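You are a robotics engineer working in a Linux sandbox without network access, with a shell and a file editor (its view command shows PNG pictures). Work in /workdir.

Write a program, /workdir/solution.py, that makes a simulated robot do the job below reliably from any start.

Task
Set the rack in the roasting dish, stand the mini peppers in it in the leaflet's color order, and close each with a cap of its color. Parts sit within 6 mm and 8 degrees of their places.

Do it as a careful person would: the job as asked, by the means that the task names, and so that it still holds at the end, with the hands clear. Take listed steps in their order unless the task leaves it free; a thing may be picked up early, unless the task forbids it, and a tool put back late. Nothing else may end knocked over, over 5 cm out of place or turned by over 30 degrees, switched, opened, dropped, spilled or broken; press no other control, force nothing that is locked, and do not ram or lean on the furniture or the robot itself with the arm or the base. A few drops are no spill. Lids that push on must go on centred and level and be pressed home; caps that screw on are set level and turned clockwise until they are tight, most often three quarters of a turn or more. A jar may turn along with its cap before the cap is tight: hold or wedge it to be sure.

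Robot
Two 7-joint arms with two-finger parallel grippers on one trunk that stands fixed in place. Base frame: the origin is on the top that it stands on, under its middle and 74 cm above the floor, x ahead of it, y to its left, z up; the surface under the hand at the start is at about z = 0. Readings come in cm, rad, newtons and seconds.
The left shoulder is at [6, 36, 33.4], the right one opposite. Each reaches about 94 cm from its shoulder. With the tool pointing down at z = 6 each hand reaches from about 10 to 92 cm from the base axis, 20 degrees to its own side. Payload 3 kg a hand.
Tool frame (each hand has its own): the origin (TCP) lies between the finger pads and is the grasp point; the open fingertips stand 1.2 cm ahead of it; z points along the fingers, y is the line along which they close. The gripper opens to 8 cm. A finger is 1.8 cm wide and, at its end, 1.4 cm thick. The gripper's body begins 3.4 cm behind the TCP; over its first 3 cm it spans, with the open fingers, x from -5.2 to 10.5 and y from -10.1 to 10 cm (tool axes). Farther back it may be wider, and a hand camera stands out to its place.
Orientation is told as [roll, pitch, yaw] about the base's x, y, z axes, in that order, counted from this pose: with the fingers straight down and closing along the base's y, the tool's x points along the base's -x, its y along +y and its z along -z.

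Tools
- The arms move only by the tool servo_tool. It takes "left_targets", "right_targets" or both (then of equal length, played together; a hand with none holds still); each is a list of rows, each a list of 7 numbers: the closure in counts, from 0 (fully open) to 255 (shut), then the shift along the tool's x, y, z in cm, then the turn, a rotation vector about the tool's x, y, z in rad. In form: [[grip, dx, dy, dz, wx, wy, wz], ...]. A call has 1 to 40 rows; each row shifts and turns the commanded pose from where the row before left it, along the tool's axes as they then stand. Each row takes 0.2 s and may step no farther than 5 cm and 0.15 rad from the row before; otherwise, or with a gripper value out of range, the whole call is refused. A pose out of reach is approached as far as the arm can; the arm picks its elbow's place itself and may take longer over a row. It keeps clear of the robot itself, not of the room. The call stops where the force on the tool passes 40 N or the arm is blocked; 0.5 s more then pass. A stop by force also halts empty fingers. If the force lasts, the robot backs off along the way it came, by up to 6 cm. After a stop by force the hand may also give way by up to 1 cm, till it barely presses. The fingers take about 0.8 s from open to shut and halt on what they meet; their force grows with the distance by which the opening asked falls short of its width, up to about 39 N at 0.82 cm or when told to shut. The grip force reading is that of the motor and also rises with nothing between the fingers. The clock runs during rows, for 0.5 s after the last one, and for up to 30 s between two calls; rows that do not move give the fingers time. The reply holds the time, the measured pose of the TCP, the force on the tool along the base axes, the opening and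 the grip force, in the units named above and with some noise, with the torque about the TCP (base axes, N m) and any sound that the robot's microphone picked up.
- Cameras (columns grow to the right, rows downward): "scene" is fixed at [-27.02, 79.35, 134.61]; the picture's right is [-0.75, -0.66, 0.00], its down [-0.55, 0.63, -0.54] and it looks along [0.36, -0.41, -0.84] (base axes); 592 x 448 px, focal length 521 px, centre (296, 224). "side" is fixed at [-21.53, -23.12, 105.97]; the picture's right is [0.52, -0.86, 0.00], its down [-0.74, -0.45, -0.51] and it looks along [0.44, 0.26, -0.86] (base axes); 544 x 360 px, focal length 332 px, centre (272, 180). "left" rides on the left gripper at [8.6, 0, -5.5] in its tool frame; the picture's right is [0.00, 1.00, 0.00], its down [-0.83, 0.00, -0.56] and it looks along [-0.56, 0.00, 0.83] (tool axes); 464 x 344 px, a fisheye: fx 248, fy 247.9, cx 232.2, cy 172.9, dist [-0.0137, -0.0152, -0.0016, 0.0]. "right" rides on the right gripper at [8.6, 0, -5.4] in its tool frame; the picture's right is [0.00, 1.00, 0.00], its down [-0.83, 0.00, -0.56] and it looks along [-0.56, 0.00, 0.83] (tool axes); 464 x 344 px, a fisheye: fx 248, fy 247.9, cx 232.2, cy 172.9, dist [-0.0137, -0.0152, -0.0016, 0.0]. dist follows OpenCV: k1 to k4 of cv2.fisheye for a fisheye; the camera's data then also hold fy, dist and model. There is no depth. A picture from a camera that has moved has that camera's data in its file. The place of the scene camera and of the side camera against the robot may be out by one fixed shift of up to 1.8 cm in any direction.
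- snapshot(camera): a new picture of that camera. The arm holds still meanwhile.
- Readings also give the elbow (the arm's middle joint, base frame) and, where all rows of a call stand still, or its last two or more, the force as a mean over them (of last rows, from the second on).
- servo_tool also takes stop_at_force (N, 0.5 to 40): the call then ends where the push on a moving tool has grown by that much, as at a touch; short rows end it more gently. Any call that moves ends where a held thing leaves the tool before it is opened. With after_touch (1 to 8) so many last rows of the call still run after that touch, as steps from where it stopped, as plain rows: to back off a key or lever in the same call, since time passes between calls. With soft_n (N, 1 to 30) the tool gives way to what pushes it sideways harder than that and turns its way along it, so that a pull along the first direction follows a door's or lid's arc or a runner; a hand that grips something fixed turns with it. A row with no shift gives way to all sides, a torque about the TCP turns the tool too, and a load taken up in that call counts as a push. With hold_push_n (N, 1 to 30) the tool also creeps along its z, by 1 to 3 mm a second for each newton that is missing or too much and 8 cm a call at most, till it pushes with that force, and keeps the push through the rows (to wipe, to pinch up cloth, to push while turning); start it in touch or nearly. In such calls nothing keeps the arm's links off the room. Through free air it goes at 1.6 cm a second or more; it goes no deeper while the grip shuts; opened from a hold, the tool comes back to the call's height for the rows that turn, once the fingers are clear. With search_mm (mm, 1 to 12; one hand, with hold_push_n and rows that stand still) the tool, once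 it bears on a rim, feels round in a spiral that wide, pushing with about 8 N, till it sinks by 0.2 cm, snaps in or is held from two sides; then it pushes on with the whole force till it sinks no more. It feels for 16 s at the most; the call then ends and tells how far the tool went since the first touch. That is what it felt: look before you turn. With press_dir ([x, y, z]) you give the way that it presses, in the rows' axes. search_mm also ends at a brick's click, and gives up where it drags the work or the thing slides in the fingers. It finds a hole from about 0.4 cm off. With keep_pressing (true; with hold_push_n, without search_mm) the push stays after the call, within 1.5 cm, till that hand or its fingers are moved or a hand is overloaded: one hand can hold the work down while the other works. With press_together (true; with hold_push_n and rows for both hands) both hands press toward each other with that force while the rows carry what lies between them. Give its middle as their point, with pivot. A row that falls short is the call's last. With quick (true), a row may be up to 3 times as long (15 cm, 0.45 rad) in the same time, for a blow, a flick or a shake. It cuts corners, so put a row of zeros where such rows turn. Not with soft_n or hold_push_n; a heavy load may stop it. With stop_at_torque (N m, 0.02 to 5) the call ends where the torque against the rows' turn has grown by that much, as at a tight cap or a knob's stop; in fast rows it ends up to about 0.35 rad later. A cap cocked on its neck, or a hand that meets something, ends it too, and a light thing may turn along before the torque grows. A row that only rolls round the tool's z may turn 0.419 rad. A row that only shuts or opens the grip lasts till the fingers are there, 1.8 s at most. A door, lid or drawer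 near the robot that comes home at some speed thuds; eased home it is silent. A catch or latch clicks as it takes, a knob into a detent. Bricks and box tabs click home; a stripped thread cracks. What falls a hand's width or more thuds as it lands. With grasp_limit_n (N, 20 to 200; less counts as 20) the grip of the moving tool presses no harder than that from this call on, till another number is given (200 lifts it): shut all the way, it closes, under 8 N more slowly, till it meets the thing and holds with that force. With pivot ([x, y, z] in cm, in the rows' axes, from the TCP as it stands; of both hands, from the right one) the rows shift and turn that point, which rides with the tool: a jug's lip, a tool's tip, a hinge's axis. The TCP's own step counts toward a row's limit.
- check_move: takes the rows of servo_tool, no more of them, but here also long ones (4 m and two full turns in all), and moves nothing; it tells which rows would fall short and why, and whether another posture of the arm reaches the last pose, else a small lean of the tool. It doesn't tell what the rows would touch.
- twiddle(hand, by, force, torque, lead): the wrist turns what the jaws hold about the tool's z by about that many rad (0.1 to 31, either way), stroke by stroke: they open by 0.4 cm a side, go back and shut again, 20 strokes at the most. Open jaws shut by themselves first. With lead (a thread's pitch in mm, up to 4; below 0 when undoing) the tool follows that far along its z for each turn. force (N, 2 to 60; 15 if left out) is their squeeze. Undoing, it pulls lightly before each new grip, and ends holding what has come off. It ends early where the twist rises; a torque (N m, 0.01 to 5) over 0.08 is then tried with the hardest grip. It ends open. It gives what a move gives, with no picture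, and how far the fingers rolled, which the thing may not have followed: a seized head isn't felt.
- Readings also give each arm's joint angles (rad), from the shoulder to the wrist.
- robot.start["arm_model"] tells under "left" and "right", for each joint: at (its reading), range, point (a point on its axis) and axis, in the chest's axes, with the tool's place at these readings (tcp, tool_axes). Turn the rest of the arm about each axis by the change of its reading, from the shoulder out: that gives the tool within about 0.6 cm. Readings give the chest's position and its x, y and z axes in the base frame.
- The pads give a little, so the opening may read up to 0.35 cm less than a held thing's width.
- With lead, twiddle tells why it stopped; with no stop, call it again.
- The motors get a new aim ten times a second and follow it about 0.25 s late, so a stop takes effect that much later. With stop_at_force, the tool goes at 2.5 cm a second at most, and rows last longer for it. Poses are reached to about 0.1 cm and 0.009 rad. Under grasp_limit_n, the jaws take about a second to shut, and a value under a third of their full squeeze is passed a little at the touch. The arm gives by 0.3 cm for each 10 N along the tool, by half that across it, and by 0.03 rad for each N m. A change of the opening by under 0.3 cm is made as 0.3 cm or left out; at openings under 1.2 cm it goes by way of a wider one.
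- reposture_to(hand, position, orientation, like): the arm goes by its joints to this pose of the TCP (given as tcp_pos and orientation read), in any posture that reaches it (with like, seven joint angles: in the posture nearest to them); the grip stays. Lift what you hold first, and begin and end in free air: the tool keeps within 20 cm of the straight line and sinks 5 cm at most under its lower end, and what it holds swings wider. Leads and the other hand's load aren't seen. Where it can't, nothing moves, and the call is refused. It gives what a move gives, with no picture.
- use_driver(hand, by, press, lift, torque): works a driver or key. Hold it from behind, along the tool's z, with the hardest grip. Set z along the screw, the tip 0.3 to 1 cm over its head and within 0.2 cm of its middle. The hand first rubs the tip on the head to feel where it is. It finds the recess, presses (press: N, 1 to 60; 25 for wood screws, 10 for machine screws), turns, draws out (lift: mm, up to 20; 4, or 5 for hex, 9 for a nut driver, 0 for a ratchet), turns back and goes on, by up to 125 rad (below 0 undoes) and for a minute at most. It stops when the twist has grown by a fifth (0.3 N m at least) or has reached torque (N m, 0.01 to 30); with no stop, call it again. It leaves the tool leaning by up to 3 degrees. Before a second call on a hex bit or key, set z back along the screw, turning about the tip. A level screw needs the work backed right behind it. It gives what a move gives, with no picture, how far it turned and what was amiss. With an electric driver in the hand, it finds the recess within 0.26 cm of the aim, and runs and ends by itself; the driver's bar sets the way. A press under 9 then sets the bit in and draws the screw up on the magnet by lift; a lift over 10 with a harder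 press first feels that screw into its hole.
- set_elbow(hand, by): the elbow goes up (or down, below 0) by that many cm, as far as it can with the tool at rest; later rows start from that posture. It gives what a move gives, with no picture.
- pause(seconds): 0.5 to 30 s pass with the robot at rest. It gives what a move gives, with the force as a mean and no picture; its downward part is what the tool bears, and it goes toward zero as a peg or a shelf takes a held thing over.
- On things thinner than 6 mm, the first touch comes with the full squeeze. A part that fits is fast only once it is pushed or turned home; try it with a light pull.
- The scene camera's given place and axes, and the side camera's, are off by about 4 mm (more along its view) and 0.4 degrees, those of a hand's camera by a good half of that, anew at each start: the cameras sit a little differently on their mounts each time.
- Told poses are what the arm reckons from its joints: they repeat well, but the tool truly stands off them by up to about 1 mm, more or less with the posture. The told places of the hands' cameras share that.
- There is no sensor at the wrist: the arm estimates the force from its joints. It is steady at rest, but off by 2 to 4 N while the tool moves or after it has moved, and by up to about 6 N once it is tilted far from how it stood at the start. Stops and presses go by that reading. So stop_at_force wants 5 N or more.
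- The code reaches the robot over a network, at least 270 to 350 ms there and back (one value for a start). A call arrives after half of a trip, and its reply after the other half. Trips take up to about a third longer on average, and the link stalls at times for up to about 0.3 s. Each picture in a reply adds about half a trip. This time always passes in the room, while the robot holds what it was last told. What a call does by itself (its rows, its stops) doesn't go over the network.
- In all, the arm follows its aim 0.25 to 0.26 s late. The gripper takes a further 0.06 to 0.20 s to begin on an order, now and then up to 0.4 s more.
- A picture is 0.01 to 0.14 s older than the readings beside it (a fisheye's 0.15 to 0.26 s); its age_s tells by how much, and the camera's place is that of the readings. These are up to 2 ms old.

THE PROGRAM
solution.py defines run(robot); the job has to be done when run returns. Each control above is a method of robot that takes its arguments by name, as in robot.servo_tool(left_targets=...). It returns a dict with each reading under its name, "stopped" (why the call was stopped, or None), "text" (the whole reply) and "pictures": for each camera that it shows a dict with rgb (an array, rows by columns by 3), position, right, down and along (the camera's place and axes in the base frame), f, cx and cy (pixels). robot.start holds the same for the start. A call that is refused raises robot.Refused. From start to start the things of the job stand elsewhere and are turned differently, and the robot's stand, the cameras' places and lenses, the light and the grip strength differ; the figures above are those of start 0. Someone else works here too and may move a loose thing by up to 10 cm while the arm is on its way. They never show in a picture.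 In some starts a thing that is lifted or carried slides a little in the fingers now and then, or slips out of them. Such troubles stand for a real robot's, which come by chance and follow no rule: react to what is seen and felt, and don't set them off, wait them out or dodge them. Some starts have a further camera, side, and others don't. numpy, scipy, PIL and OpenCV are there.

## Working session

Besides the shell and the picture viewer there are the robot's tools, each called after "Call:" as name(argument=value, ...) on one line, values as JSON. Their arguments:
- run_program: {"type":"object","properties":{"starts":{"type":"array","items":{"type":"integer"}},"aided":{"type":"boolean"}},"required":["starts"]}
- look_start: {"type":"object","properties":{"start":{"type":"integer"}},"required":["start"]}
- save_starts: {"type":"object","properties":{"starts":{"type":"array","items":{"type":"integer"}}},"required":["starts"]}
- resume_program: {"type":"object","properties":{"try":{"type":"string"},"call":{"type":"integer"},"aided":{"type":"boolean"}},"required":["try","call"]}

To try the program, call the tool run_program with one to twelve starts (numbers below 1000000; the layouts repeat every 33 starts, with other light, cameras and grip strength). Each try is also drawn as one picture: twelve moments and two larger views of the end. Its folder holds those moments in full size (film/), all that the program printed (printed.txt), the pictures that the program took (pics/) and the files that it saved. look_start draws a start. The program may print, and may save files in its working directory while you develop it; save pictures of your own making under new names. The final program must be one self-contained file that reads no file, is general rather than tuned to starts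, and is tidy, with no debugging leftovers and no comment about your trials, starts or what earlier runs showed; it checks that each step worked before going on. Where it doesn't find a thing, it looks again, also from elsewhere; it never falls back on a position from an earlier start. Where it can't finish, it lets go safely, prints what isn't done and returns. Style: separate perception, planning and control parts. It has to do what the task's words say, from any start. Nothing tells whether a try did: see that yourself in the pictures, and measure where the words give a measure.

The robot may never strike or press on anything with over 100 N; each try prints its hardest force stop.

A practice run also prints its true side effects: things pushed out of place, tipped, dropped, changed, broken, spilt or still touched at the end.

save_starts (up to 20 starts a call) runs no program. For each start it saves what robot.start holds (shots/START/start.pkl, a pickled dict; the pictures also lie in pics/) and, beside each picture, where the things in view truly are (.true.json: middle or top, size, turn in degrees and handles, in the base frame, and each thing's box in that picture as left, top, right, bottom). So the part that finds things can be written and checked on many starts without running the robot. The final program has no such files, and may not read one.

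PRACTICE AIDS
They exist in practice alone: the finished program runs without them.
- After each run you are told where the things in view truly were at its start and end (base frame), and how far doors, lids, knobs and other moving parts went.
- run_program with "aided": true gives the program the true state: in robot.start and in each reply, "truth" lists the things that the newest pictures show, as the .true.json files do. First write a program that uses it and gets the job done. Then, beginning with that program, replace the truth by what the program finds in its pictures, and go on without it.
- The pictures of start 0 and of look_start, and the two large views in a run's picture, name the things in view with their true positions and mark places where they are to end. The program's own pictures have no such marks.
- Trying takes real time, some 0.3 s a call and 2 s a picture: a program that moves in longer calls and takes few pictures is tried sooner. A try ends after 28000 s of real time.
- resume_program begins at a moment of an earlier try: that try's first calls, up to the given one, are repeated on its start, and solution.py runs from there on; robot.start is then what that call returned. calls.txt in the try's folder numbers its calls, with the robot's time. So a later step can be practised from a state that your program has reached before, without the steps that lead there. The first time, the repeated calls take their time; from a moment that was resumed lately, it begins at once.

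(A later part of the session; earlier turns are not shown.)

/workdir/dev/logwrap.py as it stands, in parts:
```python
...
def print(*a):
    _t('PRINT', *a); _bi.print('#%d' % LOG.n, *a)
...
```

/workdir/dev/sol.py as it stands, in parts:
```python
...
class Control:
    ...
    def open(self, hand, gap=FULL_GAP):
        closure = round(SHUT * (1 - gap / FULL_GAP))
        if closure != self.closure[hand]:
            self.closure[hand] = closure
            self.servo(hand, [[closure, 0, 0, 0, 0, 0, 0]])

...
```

Call:
run_program(starts=[333,334,335,336,337,338,339,340,341,342,343])

```text
start 333: the program ran to its end; ended at 669 s after 323 calls; force stops 0; side effects: none; picture: runs/043_start333/film.png
truly, at the start (base frame, cm): cream roasting dish middle [30.3, 18.4, 1.7], turned -83.0 degrees; steel pepper rack middle [28.6, 62.9, 2.5], turned -92.0 degrees; red mini pepper middle [24.6, -22.2, 3.8], turned -7.0 degrees; red pepper cap middle [54.0, 54.9, 2.9], turned -86.0 degrees; yellow mini pepper middle [28.8, -10.1, 3.8], turned 171.0 degrees; yellow pepper cap middle [46.6, 46.6, 2.9], turned -46.0 degrees; green mini pepper middle [44.1, -38.8, 2.3], turned 66.0 degrees; green pepper cap middle [44.8, 73.3, 2.9], turned -128.0 degrees; orange mini pepper middle [16.9, -24.9, 2.8], turned -12.0 degrees; orange pepper cap middle [53.6, 62.6, 2.9], turned 34.0 degrees; orange mini pepper middle [33.5, -19.7, 3.8], turned 10.0 degrees; orange pepper cap middle [54.5, 47.1, 2.9], turned 74.0 degrees; green mini pepper middle [16.4, -11.4, 2.8], turned -80.0 degrees; green pepper cap middle [46.1, 54.4, 2.9], turned 114.0 degrees; yellow mini pepper middle [20.8, -37.1, 3.8], turned -79.0 degrees; yellow pepper cap middle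 [52.9, 76.6, 2.3], turned 114.0 degrees
truly, at the end (base frame, cm): cream roasting dish middle [30.3, 18.4, 1.7], turned -83.0 degrees; steel pepper rack middle [30.4, 18.3, 2.9], turned -83.0 degrees; red mini pepper middle [27.7, 5.9, 3.2], turned 67.0 degrees; red pepper cap middle [27.6, 5.9, 7.3], turned -160.0 degrees; yellow mini pepper middle [34.0, 22.9, 3.2], turned -133.0 degrees; yellow pepper cap middle [34.1, 22.9, 7.3], turned -15.0 degrees; green mini pepper middle [25.3, 21.9, 3.2], turned -155.0 degrees; green pepper cap middle [25.4, 22.0, 7.3], turned 167.0 degrees; orange mini pepper middle [24.5, 29.9, 3.2], turned -32.0 degrees; orange pepper cap middle [36.2, 7.2, 7.3], turned -119.0 degrees; orange mini pepper middle [36.3, 7.1, 3.2], turned 76.0 degrees; orange pepper cap middle [24.5, 29.8, 7.3], turned -61.0 degrees; green mini pepper middle [35.0, 15.1, 3.2], turned -159.0 degrees; green pepper cap middle [35.2, 15.0, 7.3], turned 56.0 degrees; yellow mini pepper middle [26.6, 13.7, 3.2], turned -77.0 degrees; yellow pepper cap middle [26.6, 13.8, 7.3], turned 79.0 degrees
The job is done.

start 334: the program ran to its end; ended at 767 s after 365 calls; force stops 0; side effects: none; picture: runs/043_start334/film.png
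truly, at the start (base frame, cm): cream roasting dish middle [32.9, 24.8, 1.7], turned -88.0 degrees; steel pepper rack middle [27.9, 65.3, 2.5], turned -90.0 degrees; red mini pepper middle [21.1, -4.4, 3.8], turned -23.0 degrees; red pepper cap middle [53.7, 60.2, 2.9], turned 129.0 degrees; yellow mini pepper middle [32.7, 1.6, 3.1], turned 157.0 degrees; yellow pepper cap middle [44.0, 51.9, 2.9], turned -50.0 degrees; green mini pepper middle [29.1, -41.2, 2.3], turned 15.0 degrees; green pepper cap middle [43.1, 75.1, 2.9], turned -153.0 degrees; orange mini pepper middle [22.3, -22.6, 3.8], turned -177.0 degrees; orange pepper cap middle [52.9, 69.1, 2.9], turned 154.0 degrees; orange mini pepper middle [33.3, -13.5, 3.8], turned 10.0 degrees; orange pepper cap middle [53.4, 49.6, 2.9], turned -85.0 degrees; green mini pepper middle [14.9, -16.3, 2.8], turned -166.0 degrees; green pepper cap middle [44.0, 59.6, 2.9], turned 110.0 degrees; yellow mini pepper middle [20.0, -40.2, 2.3], turned 179.0 degrees; yellow pepper cap middle [57.6, 79.4, 2.3], turned -166.0 degrees
truly, at the end (base frame, cm): cream roasting dish middle [32.9, 24.8, 1.7], turned -88.0 degrees; steel pepper rack middle [32.9, 24.7, 2.9], turned -88.0 degrees; red mini pepper middle [36.8, 36.9, 3.2], turned 52.0 degrees; red pepper cap middle [29.0, 12.6, 7.3], turned 7.0 degrees; yellow mini pepper middle [28.9, 20.8, 3.2], turned 163.0 degrees; yellow pepper cap middle [28.8, 20.7, 7.3], turned -132.0 degrees; green mini pepper middle [37.1, 20.9, 3.2], turned -41.0 degrees; green pepper cap middle [28.3, 28.5, 7.3], turned -89.0 degrees; orange mini pepper middle [37.6, 12.8, 3.2], turned -127.0 degrees; orange pepper cap middle [28.2, 36.5, 7.3], turned -118.0 degrees; orange mini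 pepper middle [28.3, 36.3, 3.2], turned -28.0 degrees; orange pepper cap middle [37.5, 12.8, 7.3], turned -109.0 degrees; green mini pepper middle [28.3, 28.3, 3.2], turned 151.0 degrees; green pepper cap middle [37.1, 20.9, 7.3], turned 59.0 degrees; yellow mini pepper middle [37.0, 29.0, 3.2], turned -31.0 degrees; yellow pepper cap middle [37.0, 28.9, 7.3], turned 61.0 degrees
Trying again: the fingers closed to 0.0 cm on the red pepper.
The job is done.

start 335: the program ran to its end; ended at 711 s after 345 calls; force stops 0; side effects: none; picture: runs/043_start335/film.png
truly, at the start (base frame, cm): cream roasting dish middle [26.9, 23.0, 1.7], turned -92.0 degrees; steel pepper rack middle [22.0, 65.8, 2.5], turned -80.0 degrees; red mini pepper middle [11.7, -17.8, 2.8], turned 164.0 degrees; red pepper cap middle [47.7, 59.6, 2.9], turned -89.0 degrees; yellow mini pepper middle [28.0, -4.6, 3.8], turned -64.0 degrees; yellow pepper cap middle [39.3, 48.3, 2.9], turned -4.0 degrees; green mini pepper middle [31.4, -30.0, 3.8], turned 83.0 degrees; green pepper cap middle [38.6, 79.3, 2.9], turned 74.0 degrees; orange mini pepper middle [19.7, -11.6, 3.8], turned 7.0 degrees; orange pepper cap middle [47.6, 67.4, 2.9], turned 31.0 degrees; orange mini pepper middle [28.2, -12.6, 3.8], turned 11.0 degrees; orange pepper cap middle [49.7, 51.9, 2.9], turned 136.0 degrees; green mini pepper middle [10.9, -3.9, 2.8], turned -27.0 degrees; green pepper cap middle [39.8, 59.5, 2.9], turned 111.0 degrees; yellow mini pepper middle [18.2, -32.2, 3.8], turned -39.0 degrees; yellow pepper cap middle [50.2, 78.7, 2.9], turned 125.0 degrees
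truly, at the end (base frame, cm): cream roasting dish middle [26.9, 23.0, 1.7], turned -92.0 degrees; steel pepper rack middle [26.8, 23.0, 2.9], turned -92.0 degrees; red mini pepper middle [31.5, 35.0, 3.2], turned 145.0 degrees; red pepper cap middle [22.3, 11.3, 7.3], turned 147.0 degrees; yellow mini pepper middle [22.5, 19.1, 3.2], turned -128.0 degrees; yellow pepper cap middle [22.5, 19.3, 7.3], turned -104.0 degrees; green mini pepper middle [31.0, 18.9, 3.2], turned 52.0 degrees; green pepper cap middle [31.1, 19.0, 7.3], turned -30.0 degrees; orange mini pepper middle [30.8, 11.1, 3.2], turned -46.0 degrees; orange pepper cap middle [22.9, 35.3, 7.3], turned -64.0 degrees; orange mini pepper middle [23.0, 35.3, 3.2], turned -76.0 degrees; orange pepper cap middle [30.7, 11.2, 7.3], turned -20.0 degrees; green mini pepper middle [22.5, 27.3, 3.2], turned -26.0 degrees; green pepper cap middle [22.7, 27.3, 7.3], turned 33.0 degrees; yellow mini pepper middle [31.3, 26.7, 3.2], turned -53.0 degrees; yellow pepper cap middle [31.5, 26.8, 7.3], turned 11.0 degrees
Trying again: the yellow pepper can't be taken as it lies.
The job is done.

start 336: the program ran to its end; ended at 734 s after 359 calls; force stops 0; side effects: none; picture: runs/043_start336/film.png
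truly, at the start (base frame, cm): cream roasting dish middle [31.6, 18.9, 1.7], turned -90.0 degrees; steel pepper rack middle [27.2, 58.8, 2.5], turned -90.0 degrees; red mini pepper middle [15.9, -16.0, 2.8], turned -167.0 degrees; red pepper cap middle [52.6, 56.1, 2.9], turned -87.0 degrees; yellow mini pepper middle [44.1, -17.2, 2.3], turned -93.0 degrees; yellow pepper cap middle [45.1, 47.9, 2.9], turned -47.0 degrees; green mini pepper middle [28.3, -45.7, 2.3], turned -17.0 degrees; green pepper cap middle [42.9, 77.0, 2.4], turned -162.0 degrees; orange mini pepper middle [25.2, -20.6, 3.8], turned -164.0 degrees; orange pepper cap middle [52.2, 63.8, 2.9], turned 33.0 degrees; orange mini pepper middle [44.8, -36.6, 2.3], turned -94.0 degrees; orange pepper cap middle [53.0, 48.3, 2.9], turned 73.0 degrees; green mini pepper middle [15.9, -24.1, 2.8], turned 7.0 degrees; green pepper cap middle [44.7, 55.7, 2.9], turned 113.0 degrees; yellow mini pepper middle [21.1, -38.1, 3.8], turned 46.0 degrees; yellow pepper cap middle [55.2, 75.9, 2.9], turned 76.0 degrees
truly, at the end (base frame, cm): cream roasting dish middle [31.6, 18.9, 1.7], turned -90.0 degrees; steel pepper rack middle [31.6, 18.8, 2.9], turned -90.0 degrees; red mini pepper middle [27.4, 6.8, 3.2], turned 167.0 degrees; red pepper cap middle [27.3, 6.8, 7.3], turned -151.0 degrees; yellow mini pepper middle [36.2, 22.9, 3.2], turned -87.0 degrees; yellow pepper cap middle [36.1, 23.0, 7.3], turned -2.0 degrees; green mini pepper middle [35.9, 15.0, 3.2], turned 119.0 degrees; green pepper cap middle [27.2, 23.0, 7.3], turned -121.0 degrees; orange mini pepper middle [35.9, 6.8, 3.2], turned -73.0 degrees; orange pepper cap middle [27.1, 30.9, 7.3], turned -53.0 degrees; orange mini pepper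 middle [27.2, 31.0, 3.2], turned 26.0 degrees; orange pepper cap middle [35.8, 6.9, 7.3], turned 10.0 degrees; green mini pepper middle [27.1, 22.9, 3.2], turned -61.0 degrees; green pepper cap middle [36.0, 14.9, 7.3], turned -4.0 degrees; yellow mini pepper middle [27.6, 15.0, 3.2], turned -125.0 degrees; yellow pepper cap middle [27.6, 14.9, 7.3], turned 72.0 degrees
Trying again: the fingers closed to 0.0 cm on the orange pepper.
Trying again: the green pepper slipped out of the fingers.
The job is done.

start 337: the program ran to its end; ended at 714 s after 354 calls; force stops 0; side effects: none; picture: runs/043_start337/film.png
truly, at the start (base frame, cm): cream roasting dish middle [31.6, 22.9, 1.7], turned -92.0 degrees; steel pepper rack middle [27.4, 66.5, 2.5], turned -86.0 degrees; red mini pepper middle [23.9, -13.4, 3.8], turned -57.0 degrees; red pepper cap middle [52.0, 59.6, 2.9], turned -90.0 degrees; yellow mini pepper middle [38.1, -4.6, 3.8], turned 91.0 degrees; yellow pepper cap middle [47.6, 52.2, 2.9], turned 166.0 degrees; green mini pepper middle [45.5, -30.6, 2.3], turned -82.0 degrees; green pepper cap middle [44.0, 75.1, 2.9], turned -10.0 degrees; orange mini pepper middle [14.8, -22.1, 2.3], turned -79.0 degrees; orange pepper cap middle [55.6, 66.4, 2.9], turned -99.0 degrees; orange mini pepper middle [34.7, -15.0, 3.8], turned 10.0 degrees; orange pepper cap middle [57.9, 50.9, 2.1], turned 38.0 degrees; green mini pepper middle [18.9, -4.8, 2.8], turned -17.0 degrees; green pepper cap middle [44.0, 59.6, 2.9], turned 110.0 degrees; yellow mini pepper middle [31.2, -32.6, 3.8], turned 19.0 degrees; yellow pepper cap middle [57.6, 81.2, 2.1], turned -117.0 degrees
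truly, at the end (base frame, cm): cream roasting dish middle [31.6, 22.9, 1.7], turned -92.0 degrees; steel pepper rack middle [31.6, 22.8, 2.9], turned -92.0 degrees; red mini pepper middle [26.8, 11.0, 3.2], turned -46.0 degrees; red pepper cap middle [26.8, 11.0, 7.3], turned -40.0 degrees; yellow mini pepper middle [36.0, 26.7, 3.2], turned 102.0 degrees; yellow pepper cap middle [27.3, 19.0, 7.3], turned 161.0 degrees; green mini pepper middle [35.8, 18.8, 3.2], turned 16.0 degrees; green pepper cap middle [35.9, 18.7, 7.3], turned -33.0 degrees; orange mini pepper middle [35.5, 10.9, 3.2], turned -151.0 degrees; orange pepper cap middle [35.5, 10.8, 7.3], turned 162.0 degrees; orange mini pepper middle [27.5, 34.7, 3.2], turned -34.0 degrees; orange pepper cap middle [27.5, 34.9, 7.3], turned -103.0 degrees; green mini pepper middle [27.3, 27.0, 3.2], turned -32.0 degrees; green pepper cap middle [27.2, 27.0, 7.3], turned 148.0 degrees; yellow mini pepper middle [27.3, 19.1, 3.2], turned 53.0 degrees; yellow pepper cap middle [36.1, 26.8, 7.3], turned -13.0 degrees
Trying again: the green pepper can't be taken as it lies.
Trying again: the green cap is not where it was.
The job is done.

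start 338: the program ran to its end; ended at 667 s after 326 calls; force stops 0; side effects: none; picture: runs/043_start338/film.png
truly, at the start (base frame, cm): cream roasting dish middle [32.4, 17.9, 1.7], turned -87.0 degrees; steel pepper rack middle [27.3, 62.3, 2.5], turned -88.0 degrees; red mini pepper middle [15.0, -16.5, 2.8], turned 53.0 degrees; red pepper cap middle [52.0, 54.6, 2.9], turned -90.0 degrees; yellow mini pepper middle [33.1, -8.3, 3.8], turned -36.0 degrees; yellow pepper cap middle [44.0, 46.9, 2.9], turned -50.0 degrees; green mini pepper middle [37.4, -36.5, 3.8], turned 72.0 degrees; green pepper cap middle [42.4, 71.9, 2.9], turned -24.0 degrees; orange mini pepper middle [24.6, -23.5, 3.8], turned -173.0 degrees; orange pepper cap middle [54.1, 62.1, 2.9], turned 156.0 degrees; orange mini pepper middle [33.5, -18.1, 3.8], turned 11.0 degrees; orange pepper cap middle [54.6, 44.1, 2.9], turned -100.0 degrees; green mini pepper middle [21.7, -8.0, 3.8], turned -15.0 degrees; green pepper cap middle [44.0, 54.6, 2.9], turned 110.0 degrees; yellow mini pepper middle [22.6, -37.8, 3.8], turned -63.0 degrees; yellow pepper cap middle [51.2, 73.0, 2.9], turned 27.0 degrees
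truly, at the end (base frame, cm): cream roasting dish middle [32.4, 17.9, 1.7], turned -87.0 degrees; steel pepper rack middle [32.5, 17.8, 2.9], turned -87.0 degrees; red mini pepper middle [35.9, 30.2, 3.2], turned 52.0 degrees; red pepper cap middle [28.9, 5.5, 7.3], turned 148.0 degrees; yellow mini pepper middle [36.8, 22.2, 3.2], turned 44.0 degrees; yellow pepper cap middle [28.4, 13.8, 7.3], turned -159.0 degrees; green mini pepper middle [27.8, 21.6, 3.2], turned 91.0 degrees; green pepper cap middle [28.0, 21.6, 7.3], turned -140.0 degrees; orange mini pepper middle [37.5, 6.3, 3.2], turned 123.0 degrees; orange pepper cap middle [27.5, 29.6, 7.3], turned 45.0 degrees; orange mini pepper middle [27.4, 29.7, 3.2], turned -58.0 degrees; orange pepper cap middle [37.4, 6.3, 7.3], turned -173.0 degrees; green mini pepper middle [37.1, 14.3, 3.2], turned -43.0 degrees; green pepper cap middle [37.1, 14.5, 7.3], turned 98.0 degrees; yellow mini pepper middle [28.3, 13.8, 3.2], turned -176.0 degrees; yellow pepper cap middle [36.7, 22.3, 7.3], turned 35.0 degrees
Trying again: the fingers closed to 0.0 cm on the yellow pepper.
The job is done.

start 339: the program ran to its end; ended at 767 s after 372 calls; force stops 1, the hardest at 40 N; side effects: none; picture: runs/043_start339/film.png
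truly, at the start (base frame, cm): cream roasting dish middle [32.5, 18.3, 1.7], turned -87.0 degrees; steel pepper rack middle [27.9, 57.6, 2.5], turned -93.0 degrees; red mini pepper middle [24.7, -18.5, 3.8], turned -90.0 degrees; red pepper cap middle [57.8, 54.0, 2.1], turned -12.0 degrees; yellow mini pepper middle [35.8, -6.9, 3.8], turned -98.0 degrees; yellow pepper cap middle [42.7, 45.5, 2.9], turned -63.0 degrees; green mini pepper middle [25.7, -26.3, 3.8], turned 84.0 degrees; green pepper cap middle [46.5, 73.1, 2.9], turned -160.0 degrees; orange mini pepper middle [16.0, -17.8, 2.8], turned -97.0 degrees; orange pepper cap middle [52.0, 62.4, 2.9], turned 30.0 degrees; orange mini pepper middle [40.2, -19.3, 2.8], turned 81.0 degrees; orange pepper cap middle [54.8, 44.7, 2.9], turned -121.0 degrees; green mini pepper middle [20.2, -7.8, 3.8], turned 165.0 degrees; green pepper cap middle [46.3, 53.8, 2.9], turned -71.0 degrees; yellow mini pepper middle [32.0, -36.6, 3.8], turned 77.0 degrees; yellow pepper cap middle [55.4, 76.1, 2.3], turned -78.0 degrees
truly, at the end (base frame, cm): cream roasting dish middle [32.5, 18.3, 1.7], turned -87.0 degrees; steel pepper rack middle [32.4, 18.3, 2.9], turned -87.0 degrees; red mini pepper middle [28.5, 6.2, 3.2], turned -73.0 degrees; red pepper cap middle [35.9, 30.4, 7.3], turned -168.0 degrees; yellow mini pepper middle [28.3, 14.0, 3.2], turned -88.0 degrees; yellow pepper cap middle [28.4, 14.0, 7.3], turned -141.0 degrees; green mini pepper middle [27.8, 22.2, 3.2], turned 4.0 degrees; green pepper cap middle [36.7, 14.4, 7.3], turned 180.0 degrees; orange mini pepper middle [27.6, 30.3, 3.2], turned -141.0 degrees; orange pepper cap middle [27.6, 30.3, 7.3], turned -95.0 degrees; orange mini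 pepper middle [37.1, 6.4, 3.2], turned 152.0 degrees; orange pepper cap middle [47.6, 4.8, 1.6], turned -61.0 degrees; green mini pepper middle [36.9, 14.3, 3.2], turned -159.0 degrees; green pepper cap middle [27.8, 22.1, 7.3], turned 167.0 degrees; yellow mini pepper middle [36.5, 22.5, 3.2], turned 120.0 degrees; yellow pepper cap middle [36.6, 22.4, 7.3], turned -10.0 degrees
Trying again: the orange cap slipped out of the fingers.
Trying again: the orange cap can't be taken as it lies.
Trying again: no cap can be brought to its place.
Not in place: orange cap 1.

start 340: the program ran to its end; ended at 704 s after 346 calls; force stops 0; side effects: none; picture: runs/043_start340/film.png
truly, at the start (base frame, cm): cream roasting dish middle [30.3, 19.2, 1.7], turned -86.0 degrees; steel pepper rack middle [27.7, 63.3, 2.5], turned -93.0 degrees; red mini pepper middle [15.1, -26.7, 2.8], turned -178.0 degrees; red pepper cap middle [52.0, 54.6, 2.9], turned -90.0 degrees; yellow mini pepper middle [38.5, -9.0, 3.8], turned -15.0 degrees; yellow pepper cap middle [44.0, 46.9, 2.9], turned -50.0 degrees; green mini pepper middle [38.4, -41.2, 2.8], turned -120.0 degrees; green pepper cap middle [48.1, 76.1, 2.3], turned -23.0 degrees; orange mini pepper middle [24.7, -22.6, 3.8], turned 14.0 degrees; orange pepper cap middle [55.5, 61.9, 2.9], turned 164.0 degrees; orange mini pepper middle [33.7, -18.6, 3.8], turned 8.0 degrees; orange pepper cap middle [55.3, 43.5, 2.9], turned 166.0 degrees; green mini pepper middle [14.9, -11.7, 2.8], turned 1.0 degrees; green pepper cap middle [44.0, 54.6, 2.9], turned 110.0 degrees; yellow mini pepper middle [22.6, -36.5, 3.8], turned 13.0 degrees; yellow pepper cap middle [57.6, 70.2, 2.3], turned -165.0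 degrees
truly, at the end (base frame, cm): cream roasting dish middle [30.3, 19.2, 1.7], turned -86.0 degrees; steel pepper rack middle [30.4, 19.2, 2.9], turned -86.0 degrees; red mini pepper middle [26.6, 7.0, 3.2], turned 62.0 degrees; red pepper cap middle [26.6, 7.1, 7.3], turned -97.0 degrees; yellow mini pepper middle [26.2, 14.7, 3.2], turned -100.0 degrees; yellow pepper cap middle [26.2, 14.8, 7.3], turned -89.0 degrees; green mini pepper middle [34.9, 15.5, 3.2], turned -121.0 degrees; green pepper cap middle [35.0, 15.4, 7.3], turned 32.0 degrees; orange mini pepper middle [25.4, 30.7, 3.2], turned -53.0 degrees; orange pepper cap middle [25.3, 30.8, 7.3], turned 63.0 degrees; orange mini pepper middle [35.2, 7.4, 3.2], turned 22.0 degrees; orange pepper cap middle [35.1, 7.3, 7.3], turned 108.0 degrees; green mini pepper middle [25.7, 22.8, 3.2], turned -33.0 degrees; green pepper cap middle [25.6, 22.8, 7.3], turned 59.0 degrees; yellow mini pepper middle [34.4, 23.4, 3.2], turned -112.0 degrees; yellow pepper cap middle [34.2, 23.5, 7.3], turned 68.0 degrees
The job is done.

start 341: the program ran to its end; ended at 717 s after 331 calls; force stops 0; side effects: none; picture: runs/043_start341/film.png
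truly, at the start (base frame, cm): cream roasting dish middle [32.0, 19.1, 1.7], turned -95.0 degrees; steel pepper rack middle [27.6, 60.1, 2.5], turned -88.0 degrees; red mini pepper middle [23.7, -16.3, 3.8], turned -12.0 degrees; red pepper cap middle [52.9, 54.7, 2.9], turned -163.0 degrees; yellow mini pepper middle [35.2, -7.3, 3.8], turned -117.0 degrees; yellow pepper cap middle [44.0, 46.9, 2.9], turned -50.0 degrees; green mini pepper middle [45.1, -38.4, 2.3], turned 94.0 degrees; green pepper cap middle [46.8, 70.7, 2.9], turned -50.0 degrees; orange mini pepper middle [24.7, -26.5, 3.8], turned -15.0 degrees; orange pepper cap middle [54.6, 65.0, 2.9], turned 11.0 degrees; orange mini pepper middle [33.3, -18.5, 3.8], turned 10.0 degrees; orange pepper cap middle [52.0, 45.1, 2.9], turned 162.0 degrees; green mini pepper middle [20.1, -7.7, 3.8], turned 109.0 degrees; green pepper cap middle [44.0, 54.6, 2.9], turned 110.0 degrees; yellow mini pepper middle [19.9, -41.7, 2.8], turned -148.0 degrees; yellow pepper cap middle [57.8, 76.0, 2.1], turned 77.0 degrees
truly, at the end (base frame, cm): cream roasting dish middle [32.0, 19.1, 1.7], turned -95.0 degrees; steel pepper rack middle [32.0, 19.0, 2.9], turned -95.0 degrees; red mini pepper middle [37.2, 30.7, 3.2], turned 72.0 degrees; red pepper cap middle [26.7, 7.2, 7.3], turned 125.0 degrees; yellow mini pepper middle [36.6, 22.7, 3.2], turned -9.0 degrees; yellow pepper cap middle [27.3, 15.2, 7.3], turned -177.0 degrees; green mini pepper middle [35.8, 14.7, 3.2], turned -84.0 degrees; green pepper cap middle [27.9, 23.3, 7.3], turned -146.0 degrees; orange mini pepper middle [28.7, 31.1, 3.2], turned -58.0 degrees; orange pepper cap middle [28.6, 31.0, 7.3], turned -120.0 degrees; orange mini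 pepper middle [35.4, 6.7, 3.2], turned 13.0 degrees; orange pepper cap middle [35.4, 6.5, 7.3], turned 54.0 degrees; green mini pepper middle [28.0, 23.4, 3.2], turned 138.0 degrees; green pepper cap middle [35.9, 14.7, 7.3], turned 58.0 degrees; yellow mini pepper middle [27.3, 15.1, 3.2], turned -144.0 degrees; yellow pepper cap middle [36.7, 22.7, 7.3], turned -95.0 degrees
The job is done.

start 342: the program ran to its end; ended at 733 s after 355 calls; force stops 0; side effects: none; picture: runs/043_start342/film.png
truly, at the start (base frame, cm): cream roasting dish middle [31.4, 15.9, 1.7], turned -89.0 degrees; steel pepper rack middle [27.5, 56.1, 2.5], turned -84.0 degrees; red mini pepper middle [17.3, -8.1, 2.8], turned -91.0 degrees; red pepper cap middle [52.9, 53.5, 2.9], turned -91.0 degrees; yellow mini pepper middle [28.4, -8.8, 3.8], turned 6.0 degrees; yellow pepper cap middle [44.8, 46.0, 2.9], turned -51.0 degrees; green mini pepper middle [35.0, -46.1, 2.3], turned -174.0 degrees; green pepper cap middle [45.4, 69.3, 2.9], turned -11.0 degrees; orange mini pepper middle [24.7, -26.5, 3.8], turned -15.0 degrees; orange pepper cap middle [55.4, 62.6, 2.9], turned -92.0 degrees; orange mini pepper middle [37.0, -18.3, 3.8], turned 10.0 degrees; orange pepper cap middle [52.7, 45.8, 2.9], turned 69.0 degrees; green mini pepper middle [16.1, -22.2, 2.8], turned -62.0 degrees; green pepper cap middle [45.0, 53.7, 2.9], turned 109.0 degrees; yellow mini pepper middle [21.4, -36.6, 3.8], turned 21.0 degrees; yellow pepper cap middle [55.9, 75.2, 2.1], turned -56.0 degrees
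truly, at the end (base frame, cm): cream roasting dish middle [31.4, 15.9, 1.7], turned -89.0 degrees; steel pepper rack middle [31.4, 15.8, 2.9], turned -89.0 degrees; red mini pepper middle [27.3, 3.9, 3.2], turned -90.0 degrees; red pepper cap middle [27.4, 3.9, 7.3], turned -138.0 degrees; yellow mini pepper middle [35.6, 19.9, 3.2], turned 123.0 degrees; yellow pepper cap middle [27.2, 12.0, 7.3], turned 65.0 degrees; green mini pepper middle [35.8, 12.1, 3.2], turned 1.0 degrees; green pepper cap middle [27.0, 19.8, 7.3], turned 91.0 degrees; orange mini pepper middle [27.0, 27.7, 3.2], turned -75.0 degrees; orange pepper cap middle [26.9, 27.6, 7.3], turned 157.0 degrees; orange mini pepper middle [35.9, 3.8, 3.2], turned -12.0 degrees; orange pepper cap middle [35.9, 3.7, 7.3], turned 41.0 degrees; green mini pepper middle [27.1, 19.9, 3.2], turned -145.0 degrees; green pepper cap middle [35.8, 12.0, 7.3], turned 20.0 degrees; yellow mini pepper middle [27.1, 12.1, 3.2], turned -72.0 degrees; yellow pepper cap middle [35.7, 19.9, 7.3], turned -83.0 degrees
Trying again: the red cap slipped out of the fingers.
The job is done.

start 343: the program ran to its end; ended at 775 s after 371 calls; force stops 0; side effects: none; picture: runs/043_start343/film.png
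truly, at the start (base frame, cm): cream roasting dish middle [27.3, 24.8, 1.7], turned -89.0 degrees; steel pepper rack middle [22.7, 64.0, 2.5], turned -87.0 degrees; red mini pepper middle [15.9, -2.3, 3.8], turned 20.0 degrees; red pepper cap middle [46.9, 59.6, 2.9], turned -90.0 degrees; yellow mini pepper middle [24.0, -3.9, 3.8], turned 164.0 degrees; yellow pepper cap middle [38.2, 50.7, 2.9], turned 123.0 degrees; green mini pepper middle [39.5, -34.9, 2.3], turned -96.0 degrees; green pepper cap middle [38.1, 81.4, 2.1], turned 122.0 degrees; orange mini pepper middle [20.1, -21.5, 3.8], turned -15.0 degrees; orange pepper cap middle [46.9, 69.2, 2.9], turned 21.0 degrees; orange mini pepper middle [40.7, -11.1, 2.3], turned -91.0 degrees; orange pepper cap middle [52.6, 50.8, 2.3], turned -23.0 degrees; green mini pepper middle [11.0, -15.6, 2.8], turned -159.0 degrees; green pepper cap middle [39.0, 59.6, 2.9], turned 110.0 degrees; yellow mini pepper middle [20.1, -29.5, 3.8], turned 60.0 degrees; yellow pepper cap middle [52.6, 79.1, 2.3], turned -76.0 degrees
truly, at the end (base frame, cm): cream roasting dish middle [27.3, 24.8, 1.7], turned -89.0 degrees; steel pepper rack middle [27.4, 24.8, 2.9], turned -89.0 degrees; red mini pepper middle [23.4, 12.6, 3.2], turned 0.0 degrees; red pepper cap middle [23.2, 12.6, 7.3], turned -136.0 degrees; yellow mini pepper middle [23.1, 20.7, 3.2], turned -144.0 degrees; yellow pepper cap middle [23.1, 20.7, 7.3], turned 43.0 degrees; green mini pepper middle [31.8, 20.7, 3.2], turned 51.0 degrees; green pepper cap middle [22.8, 28.8, 7.3], turned -176.0 degrees; orange mini pepper middle [23.0, 36.5, 3.2], turned -137.0 degrees; orange pepper cap middle [22.8, 36.4, 7.3], turned -39.0 degrees; orange mini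 pepper middle [31.9, 12.7, 3.2], turned 53.0 degrees; orange pepper cap middle [31.9, 12.6, 7.3], turned 138.0 degrees; green mini pepper middle [22.9, 28.6, 3.2], turned 97.0 degrees; green pepper cap middle [31.9, 20.6, 7.3], turned -17.0 degrees; yellow mini pepper middle [31.7, 28.8, 3.2], turned -16.0 degrees; yellow pepper cap middle [31.7, 28.7, 7.3], turned 83.0 degrees
Trying again: the fingers closed to 0.0 cm on the yellow pepper.
Trying again: the orange pepper can't be taken as it lies.
Trying again: the green pepper need not go there after all.
The job is done.
```

```bash
cd /workdir && python3 - <<'EOF'
import cv2,numpy as np,glob,os,json
r='043_start339'
L=[l.split() for l in open(f'/workdir/runs/{r}/calls.txt')]
s=''.join({'reposture_to':'r','snapshot':'*','servo_tool':'s'}[l[3]] for l in L)
for i in range(200,len(s),100): print(i+1,s[i:i+100])
ps=sorted(glob.glob(f'runs/{r}/pics/*t.png'))[-20:]
snaps=[l[0] for l in L if l[3]=='snapshot'][-20:]
ims=[]
for p,n in zip(ps,snaps):
    im=cv2.resize(cv2.imread(p),None,fx=0.72,fy=0.72,interpolation=cv2.INTER_AREA);cv2.putText(im,os.path.basename(p)[:-4]+' #'+n,(5,16),0,0.55,(0,255,255),2);ims.append(im)
cv2.imwrite('view/a.png',np.vstack([np.hstack(ims[i:i+5]) for i in range(0,20,5)]))
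EOF
```

```text
201 rr*ssss*rrs*ssssrrr*ssss*rs*ssssrr*ssss*rrrrs*ssssrrrr*ssss*rrrs*ssssrr*ssss*rrs*ssssrr*ssss*rrrs*ss
301 ssrrrsrrr*r*rs*rr*rr*rr*rr*rr*rr*rr*rr*rr*rr*rr*rr*rr*rr*rr*rr*rr*rr*rrr
```

View /workdir/view/a.png

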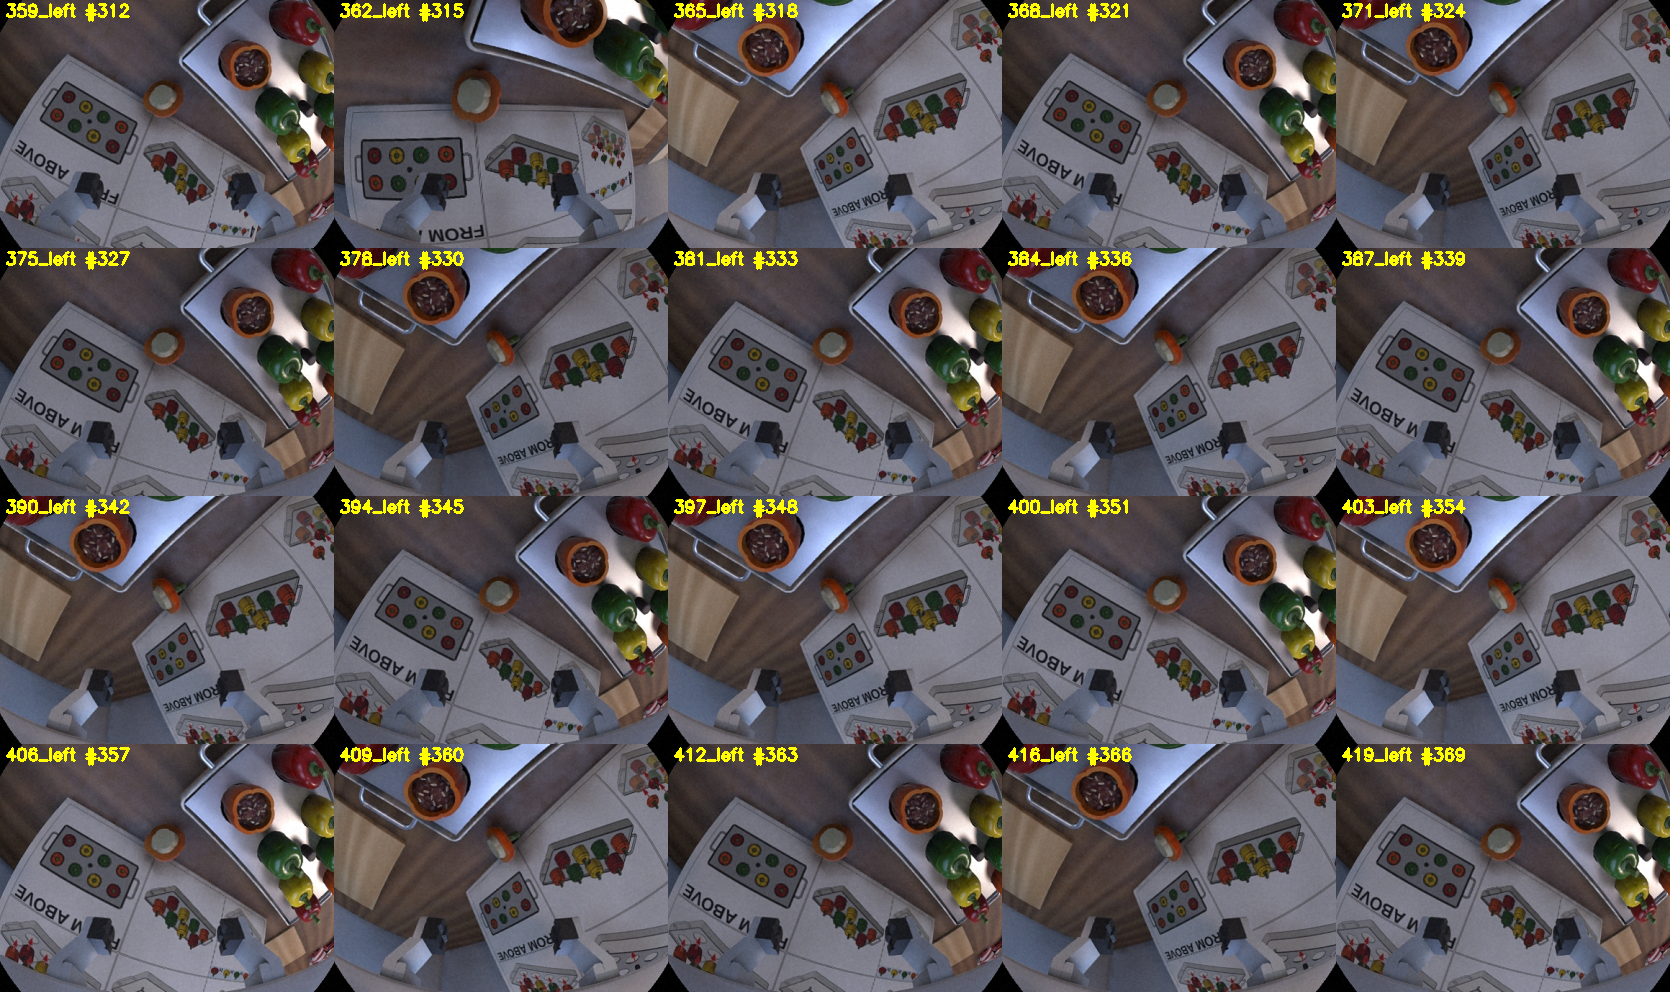

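```bash
cd /workdir && sed -n '296,316p' runs/043_start339/calls.txt | tr '\n' ';'; cat > solution.py <<'EOF'
def run(robot):
    s = robot.start
    print([l for l in s["text"].split("\n") if not l.startswith(("right", "chest"))])
    robot.snapshot(camera="scene"); r = robot.snapshot(camera="left")
    print([(t["name"], t["centre"]) for t in r.get("truth", []) if "orange pepper cap" in t["name"]])
EOF
```

```text
296 619.1 s reposture_to;297 620.6 s servo_tool;298 620.9 s snapshot;299 622.9 s servo_tool;300 627.0 s servo_tool;301 629.0 s servo_tool;302 631.0 s servo_tool;303 632.9 s reposture_to;304 634.8 s reposture_to;305 636.6 s reposture_to;306 638.0 s servo_tool;307 640.4 s reposture_to;308 642.7 s reposture_to;309 645.0 s reposture_to;310 645.4 s snapshot;311 648.2 s reposture_to;312 648.5 s snapshot;313 652.7 s reposture_to;314 654.3 s servo_tool;315 654.6 s snapshot;316 658.2 s reposture_to;
```

Call:
resume_program(try="043_start339", call=305, aided=true)

```text
start 339: the program ran to its end; ended at 638 s after 2 calls; force stops 1, the hardest at 40 N; side effects: none; picture: runs/044_start339/film.png
truly, at the start (base frame, cm): cream roasting dish middle [32.5, 18.3, 1.7], turned -87.0 degrees; steel pepper rack middle [27.9, 57.6, 2.5], turned -93.0 degrees; red mini pepper middle [24.7, -18.5, 3.8], turned -90.0 degrees; red pepper cap middle [57.8, 54.0, 2.1], turned -12.0 degrees; yellow mini pepper middle [35.8, -6.9, 3.8], turned -98.0 degrees; yellow pepper cap middle [42.7, 45.5, 2.9], turned -63.0 degrees; green mini pepper middle [25.7, -26.3, 3.8], turned 84.0 degrees; green pepper cap middle [46.5, 73.1, 2.9], turned -160.0 degrees; orange mini pepper middle [16.0, -17.8, 2.8], turned -97.0 degrees; orange pepper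 cap middle [52.0, 62.4, 2.9], turned 30.0 degrees; orange mini pepper middle [40.2, -19.3, 2.8], turned 81.0 degrees; orange pepper cap middle [54.8, 44.7, 2.9], turned -121.0 degrees; green mini pepper middle [20.2, -7.8, 3.8], turned 165.0 degrees; green pepper cap middle [46.3, 53.8, 2.9], turned -71.0 degrees; yellow mini pepper middle [32.0, -36.6, 3.8], turned 77.0 degrees; yellow pepper cap middle [55.4, 76.1, 2.3], turned -78.0 degrees
truly, at the end (base frame, cm): cream roasting dish middle [32.5, 18.3, 1.7], turned -87.0 degrees; steel pepper rack middle [32.4, 18.3, 2.9], turned -87.0 degrees; red mini pepper middle [28.5, 6.2, 3.2], turned -73.0 degrees; red pepper cap middle [35.9, 30.4, 7.3], turned -168.0 degrees; yellow mini pepper middle [28.3, 14.0, 3.2], turned -88.0 degrees; yellow pepper cap middle [28.4, 14.0, 7.3], turned -141.0 degrees; green mini pepper middle [27.8, 22.2, 3.2], turned 4.0 degrees; green pepper cap middle [36.7, 14.4, 7.3], turned 180.0 degrees; orange mini pepper middle [27.6, 30.3, 3.2], turned -141.0 degrees; orange pepper cap middle [27.6, 30.3, 7.3], turned -95.0 degrees; orange mini pepper middle [37.1, 6.4, 3.2], turned 152.0 degrees; orange pepper cap middle [47.6, 4.8, 1.6], turned -61.0 degrees; green mini pepper middle [36.9, 14.3, 3.2], turned -159.0 degrees; green pepper cap middle [27.8, 22.1, 7.3], turned 167.0 degrees; yellow mini pepper middle [36.5, 22.5, 3.2], turned 120.0 degrees; yellow pepper cap middle [36.6, 22.4, 7.3], turned -10.0 degrees
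['t: 636.6', 'left_tcp_pos: [44.36, 9.37, 21.18]', 'left_orientation: [0.047, 0.047, -2.756]', 'left_ft_force: [0.3, -0.6, -0.3]', 'left_torque: [0.26, -0.01, -0.05]', 'left_finger_gap: 2.81', 'left_grasp_force: 0.1', 'left_joint angles: [0.023, -0.096, 0.592, 2.529, 0.066, 0.628, -2.194]', 'left_elbow: [9.69, 31.31, 65.5]', 'heard: thud', 'stops so far: 1, the hardest at 40 N', 'stopped (left hand): the held thing left the tool; the commanded pose is now the measured one']
[('orange pepper cap', [27.6, 30.3, 7.3]), ('orange pepper cap', [47.6, 4.8, 1.6])]
```

Call:
resume_program(try="043_start339", call=304, aided=true)

```text
start 339: the program ran to its end; ended at 636 s after 2 calls; force stops 1, the hardest at 40 N; side effects: minicap4 is still touched; picture: runs/045_start339/film.png
truly, at the start (base frame, cm): cream roasting dish middle [32.5, 18.3, 1.7], turned -87.0 degrees; steel pepper rack middle [27.9, 57.6, 2.5], turned -93.0 degrees; red mini pepper middle [24.7, -18.5, 3.8], turned -90.0 degrees; red pepper cap middle [57.8, 54.0, 2.1], turned -12.0 degrees; yellow mini pepper middle [35.8, -6.9, 3.8], turned -98.0 degrees; yellow pepper cap middle [42.7, 45.5, 2.9], turned -63.0 degrees; green mini pepper middle [25.7, -26.3, 3.8], turned 84.0 degrees; green pepper cap middle [46.5, 73.1, 2.9], turned -160.0 degrees; orange mini pepper middle [16.0, -17.8, 2.8], turned -97.0 degrees; orange pepper cap middle [52.0, 62.4, 2.9], turned 30.0 degrees; orange mini pepper middle [40.2, -19.3, 2.8], turned 81.0 degrees; orange pepper cap middle [54.8, 44.7, 2.9], turned -121.0 degrees; green mini pepper middle [20.2, -7.8, 3.8], turned 165.0 degrees; green pepper cap middle [46.3, 53.8, 2.9], turned -71.0 degrees; yellow mini pepper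 middle [32.0, -36.6, 3.8], turned 77.0 degrees; yellow pepper cap middle [55.4, 76.1, 2.3], turned -78.0 degrees
truly, at the end (base frame, cm): cream roasting dish middle [32.5, 18.3, 1.7], turned -87.0 degrees; steel pepper rack middle [32.4, 18.3, 2.9], turned -87.0 degrees; red mini pepper middle [28.5, 6.2, 3.2], turned -73.0 degrees; red pepper cap middle [35.9, 30.4, 7.3], turned -168.0 degrees; yellow mini pepper middle [28.3, 14.0, 3.2], turned -88.0 degrees; yellow pepper cap middle [28.4, 14.0, 7.3], turned -141.0 degrees; green mini pepper middle [27.8, 22.2, 3.2], turned 4.0 degrees; green pepper cap middle [36.7, 14.4, 7.3], turned 180.0 degrees; orange mini pepper middle [27.6, 30.3, 3.2], turned -141.0 degrees; orange pepper cap middle [27.6, 30.3, 7.3], turned -95.0 degrees; orange mini pepper middle [37.1, 6.4, 3.2], turned 152.0 degrees; orange pepper cap middle [58.2, 24.8, 38.3], turned -125.0 degrees; green mini pepper middle [36.9, 14.3, 3.2], turned -159.0 degrees; green pepper cap middle [27.8, 22.1, 7.3], turned 167.0 degrees; yellow mini pepper middle [36.5, 22.5, 3.2], turned 120.0 degrees; yellow pepper cap middle [36.6, 22.4, 7.3], turned -10.0 degrees
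['t: 634.8', 'left_tcp_pos: [58.19, 24.77, 38.68]', 'left_orientation: [0.229, 0.197, -2.44]', 'left_ft_force: [-0.4, -0.4, 0.5]', 'left_torque: [0.25, 0.12, 0.06]', 'left_finger_gap: 4.39', 'left_grasp_force: 19.0', 'left_joint angles: [-0.384, -0.271, 0.565, 2.269, 0.194, 0.808, -2.388]', 'left_elbow: [5.99, 31.21, 65.7]', 'stops so far: 1, the hardest at 40 N']
[('orange pepper cap', [27.6, 30.3, 7.3]), ('orange pepper cap', [58.2, 24.8, 38.3])]
```

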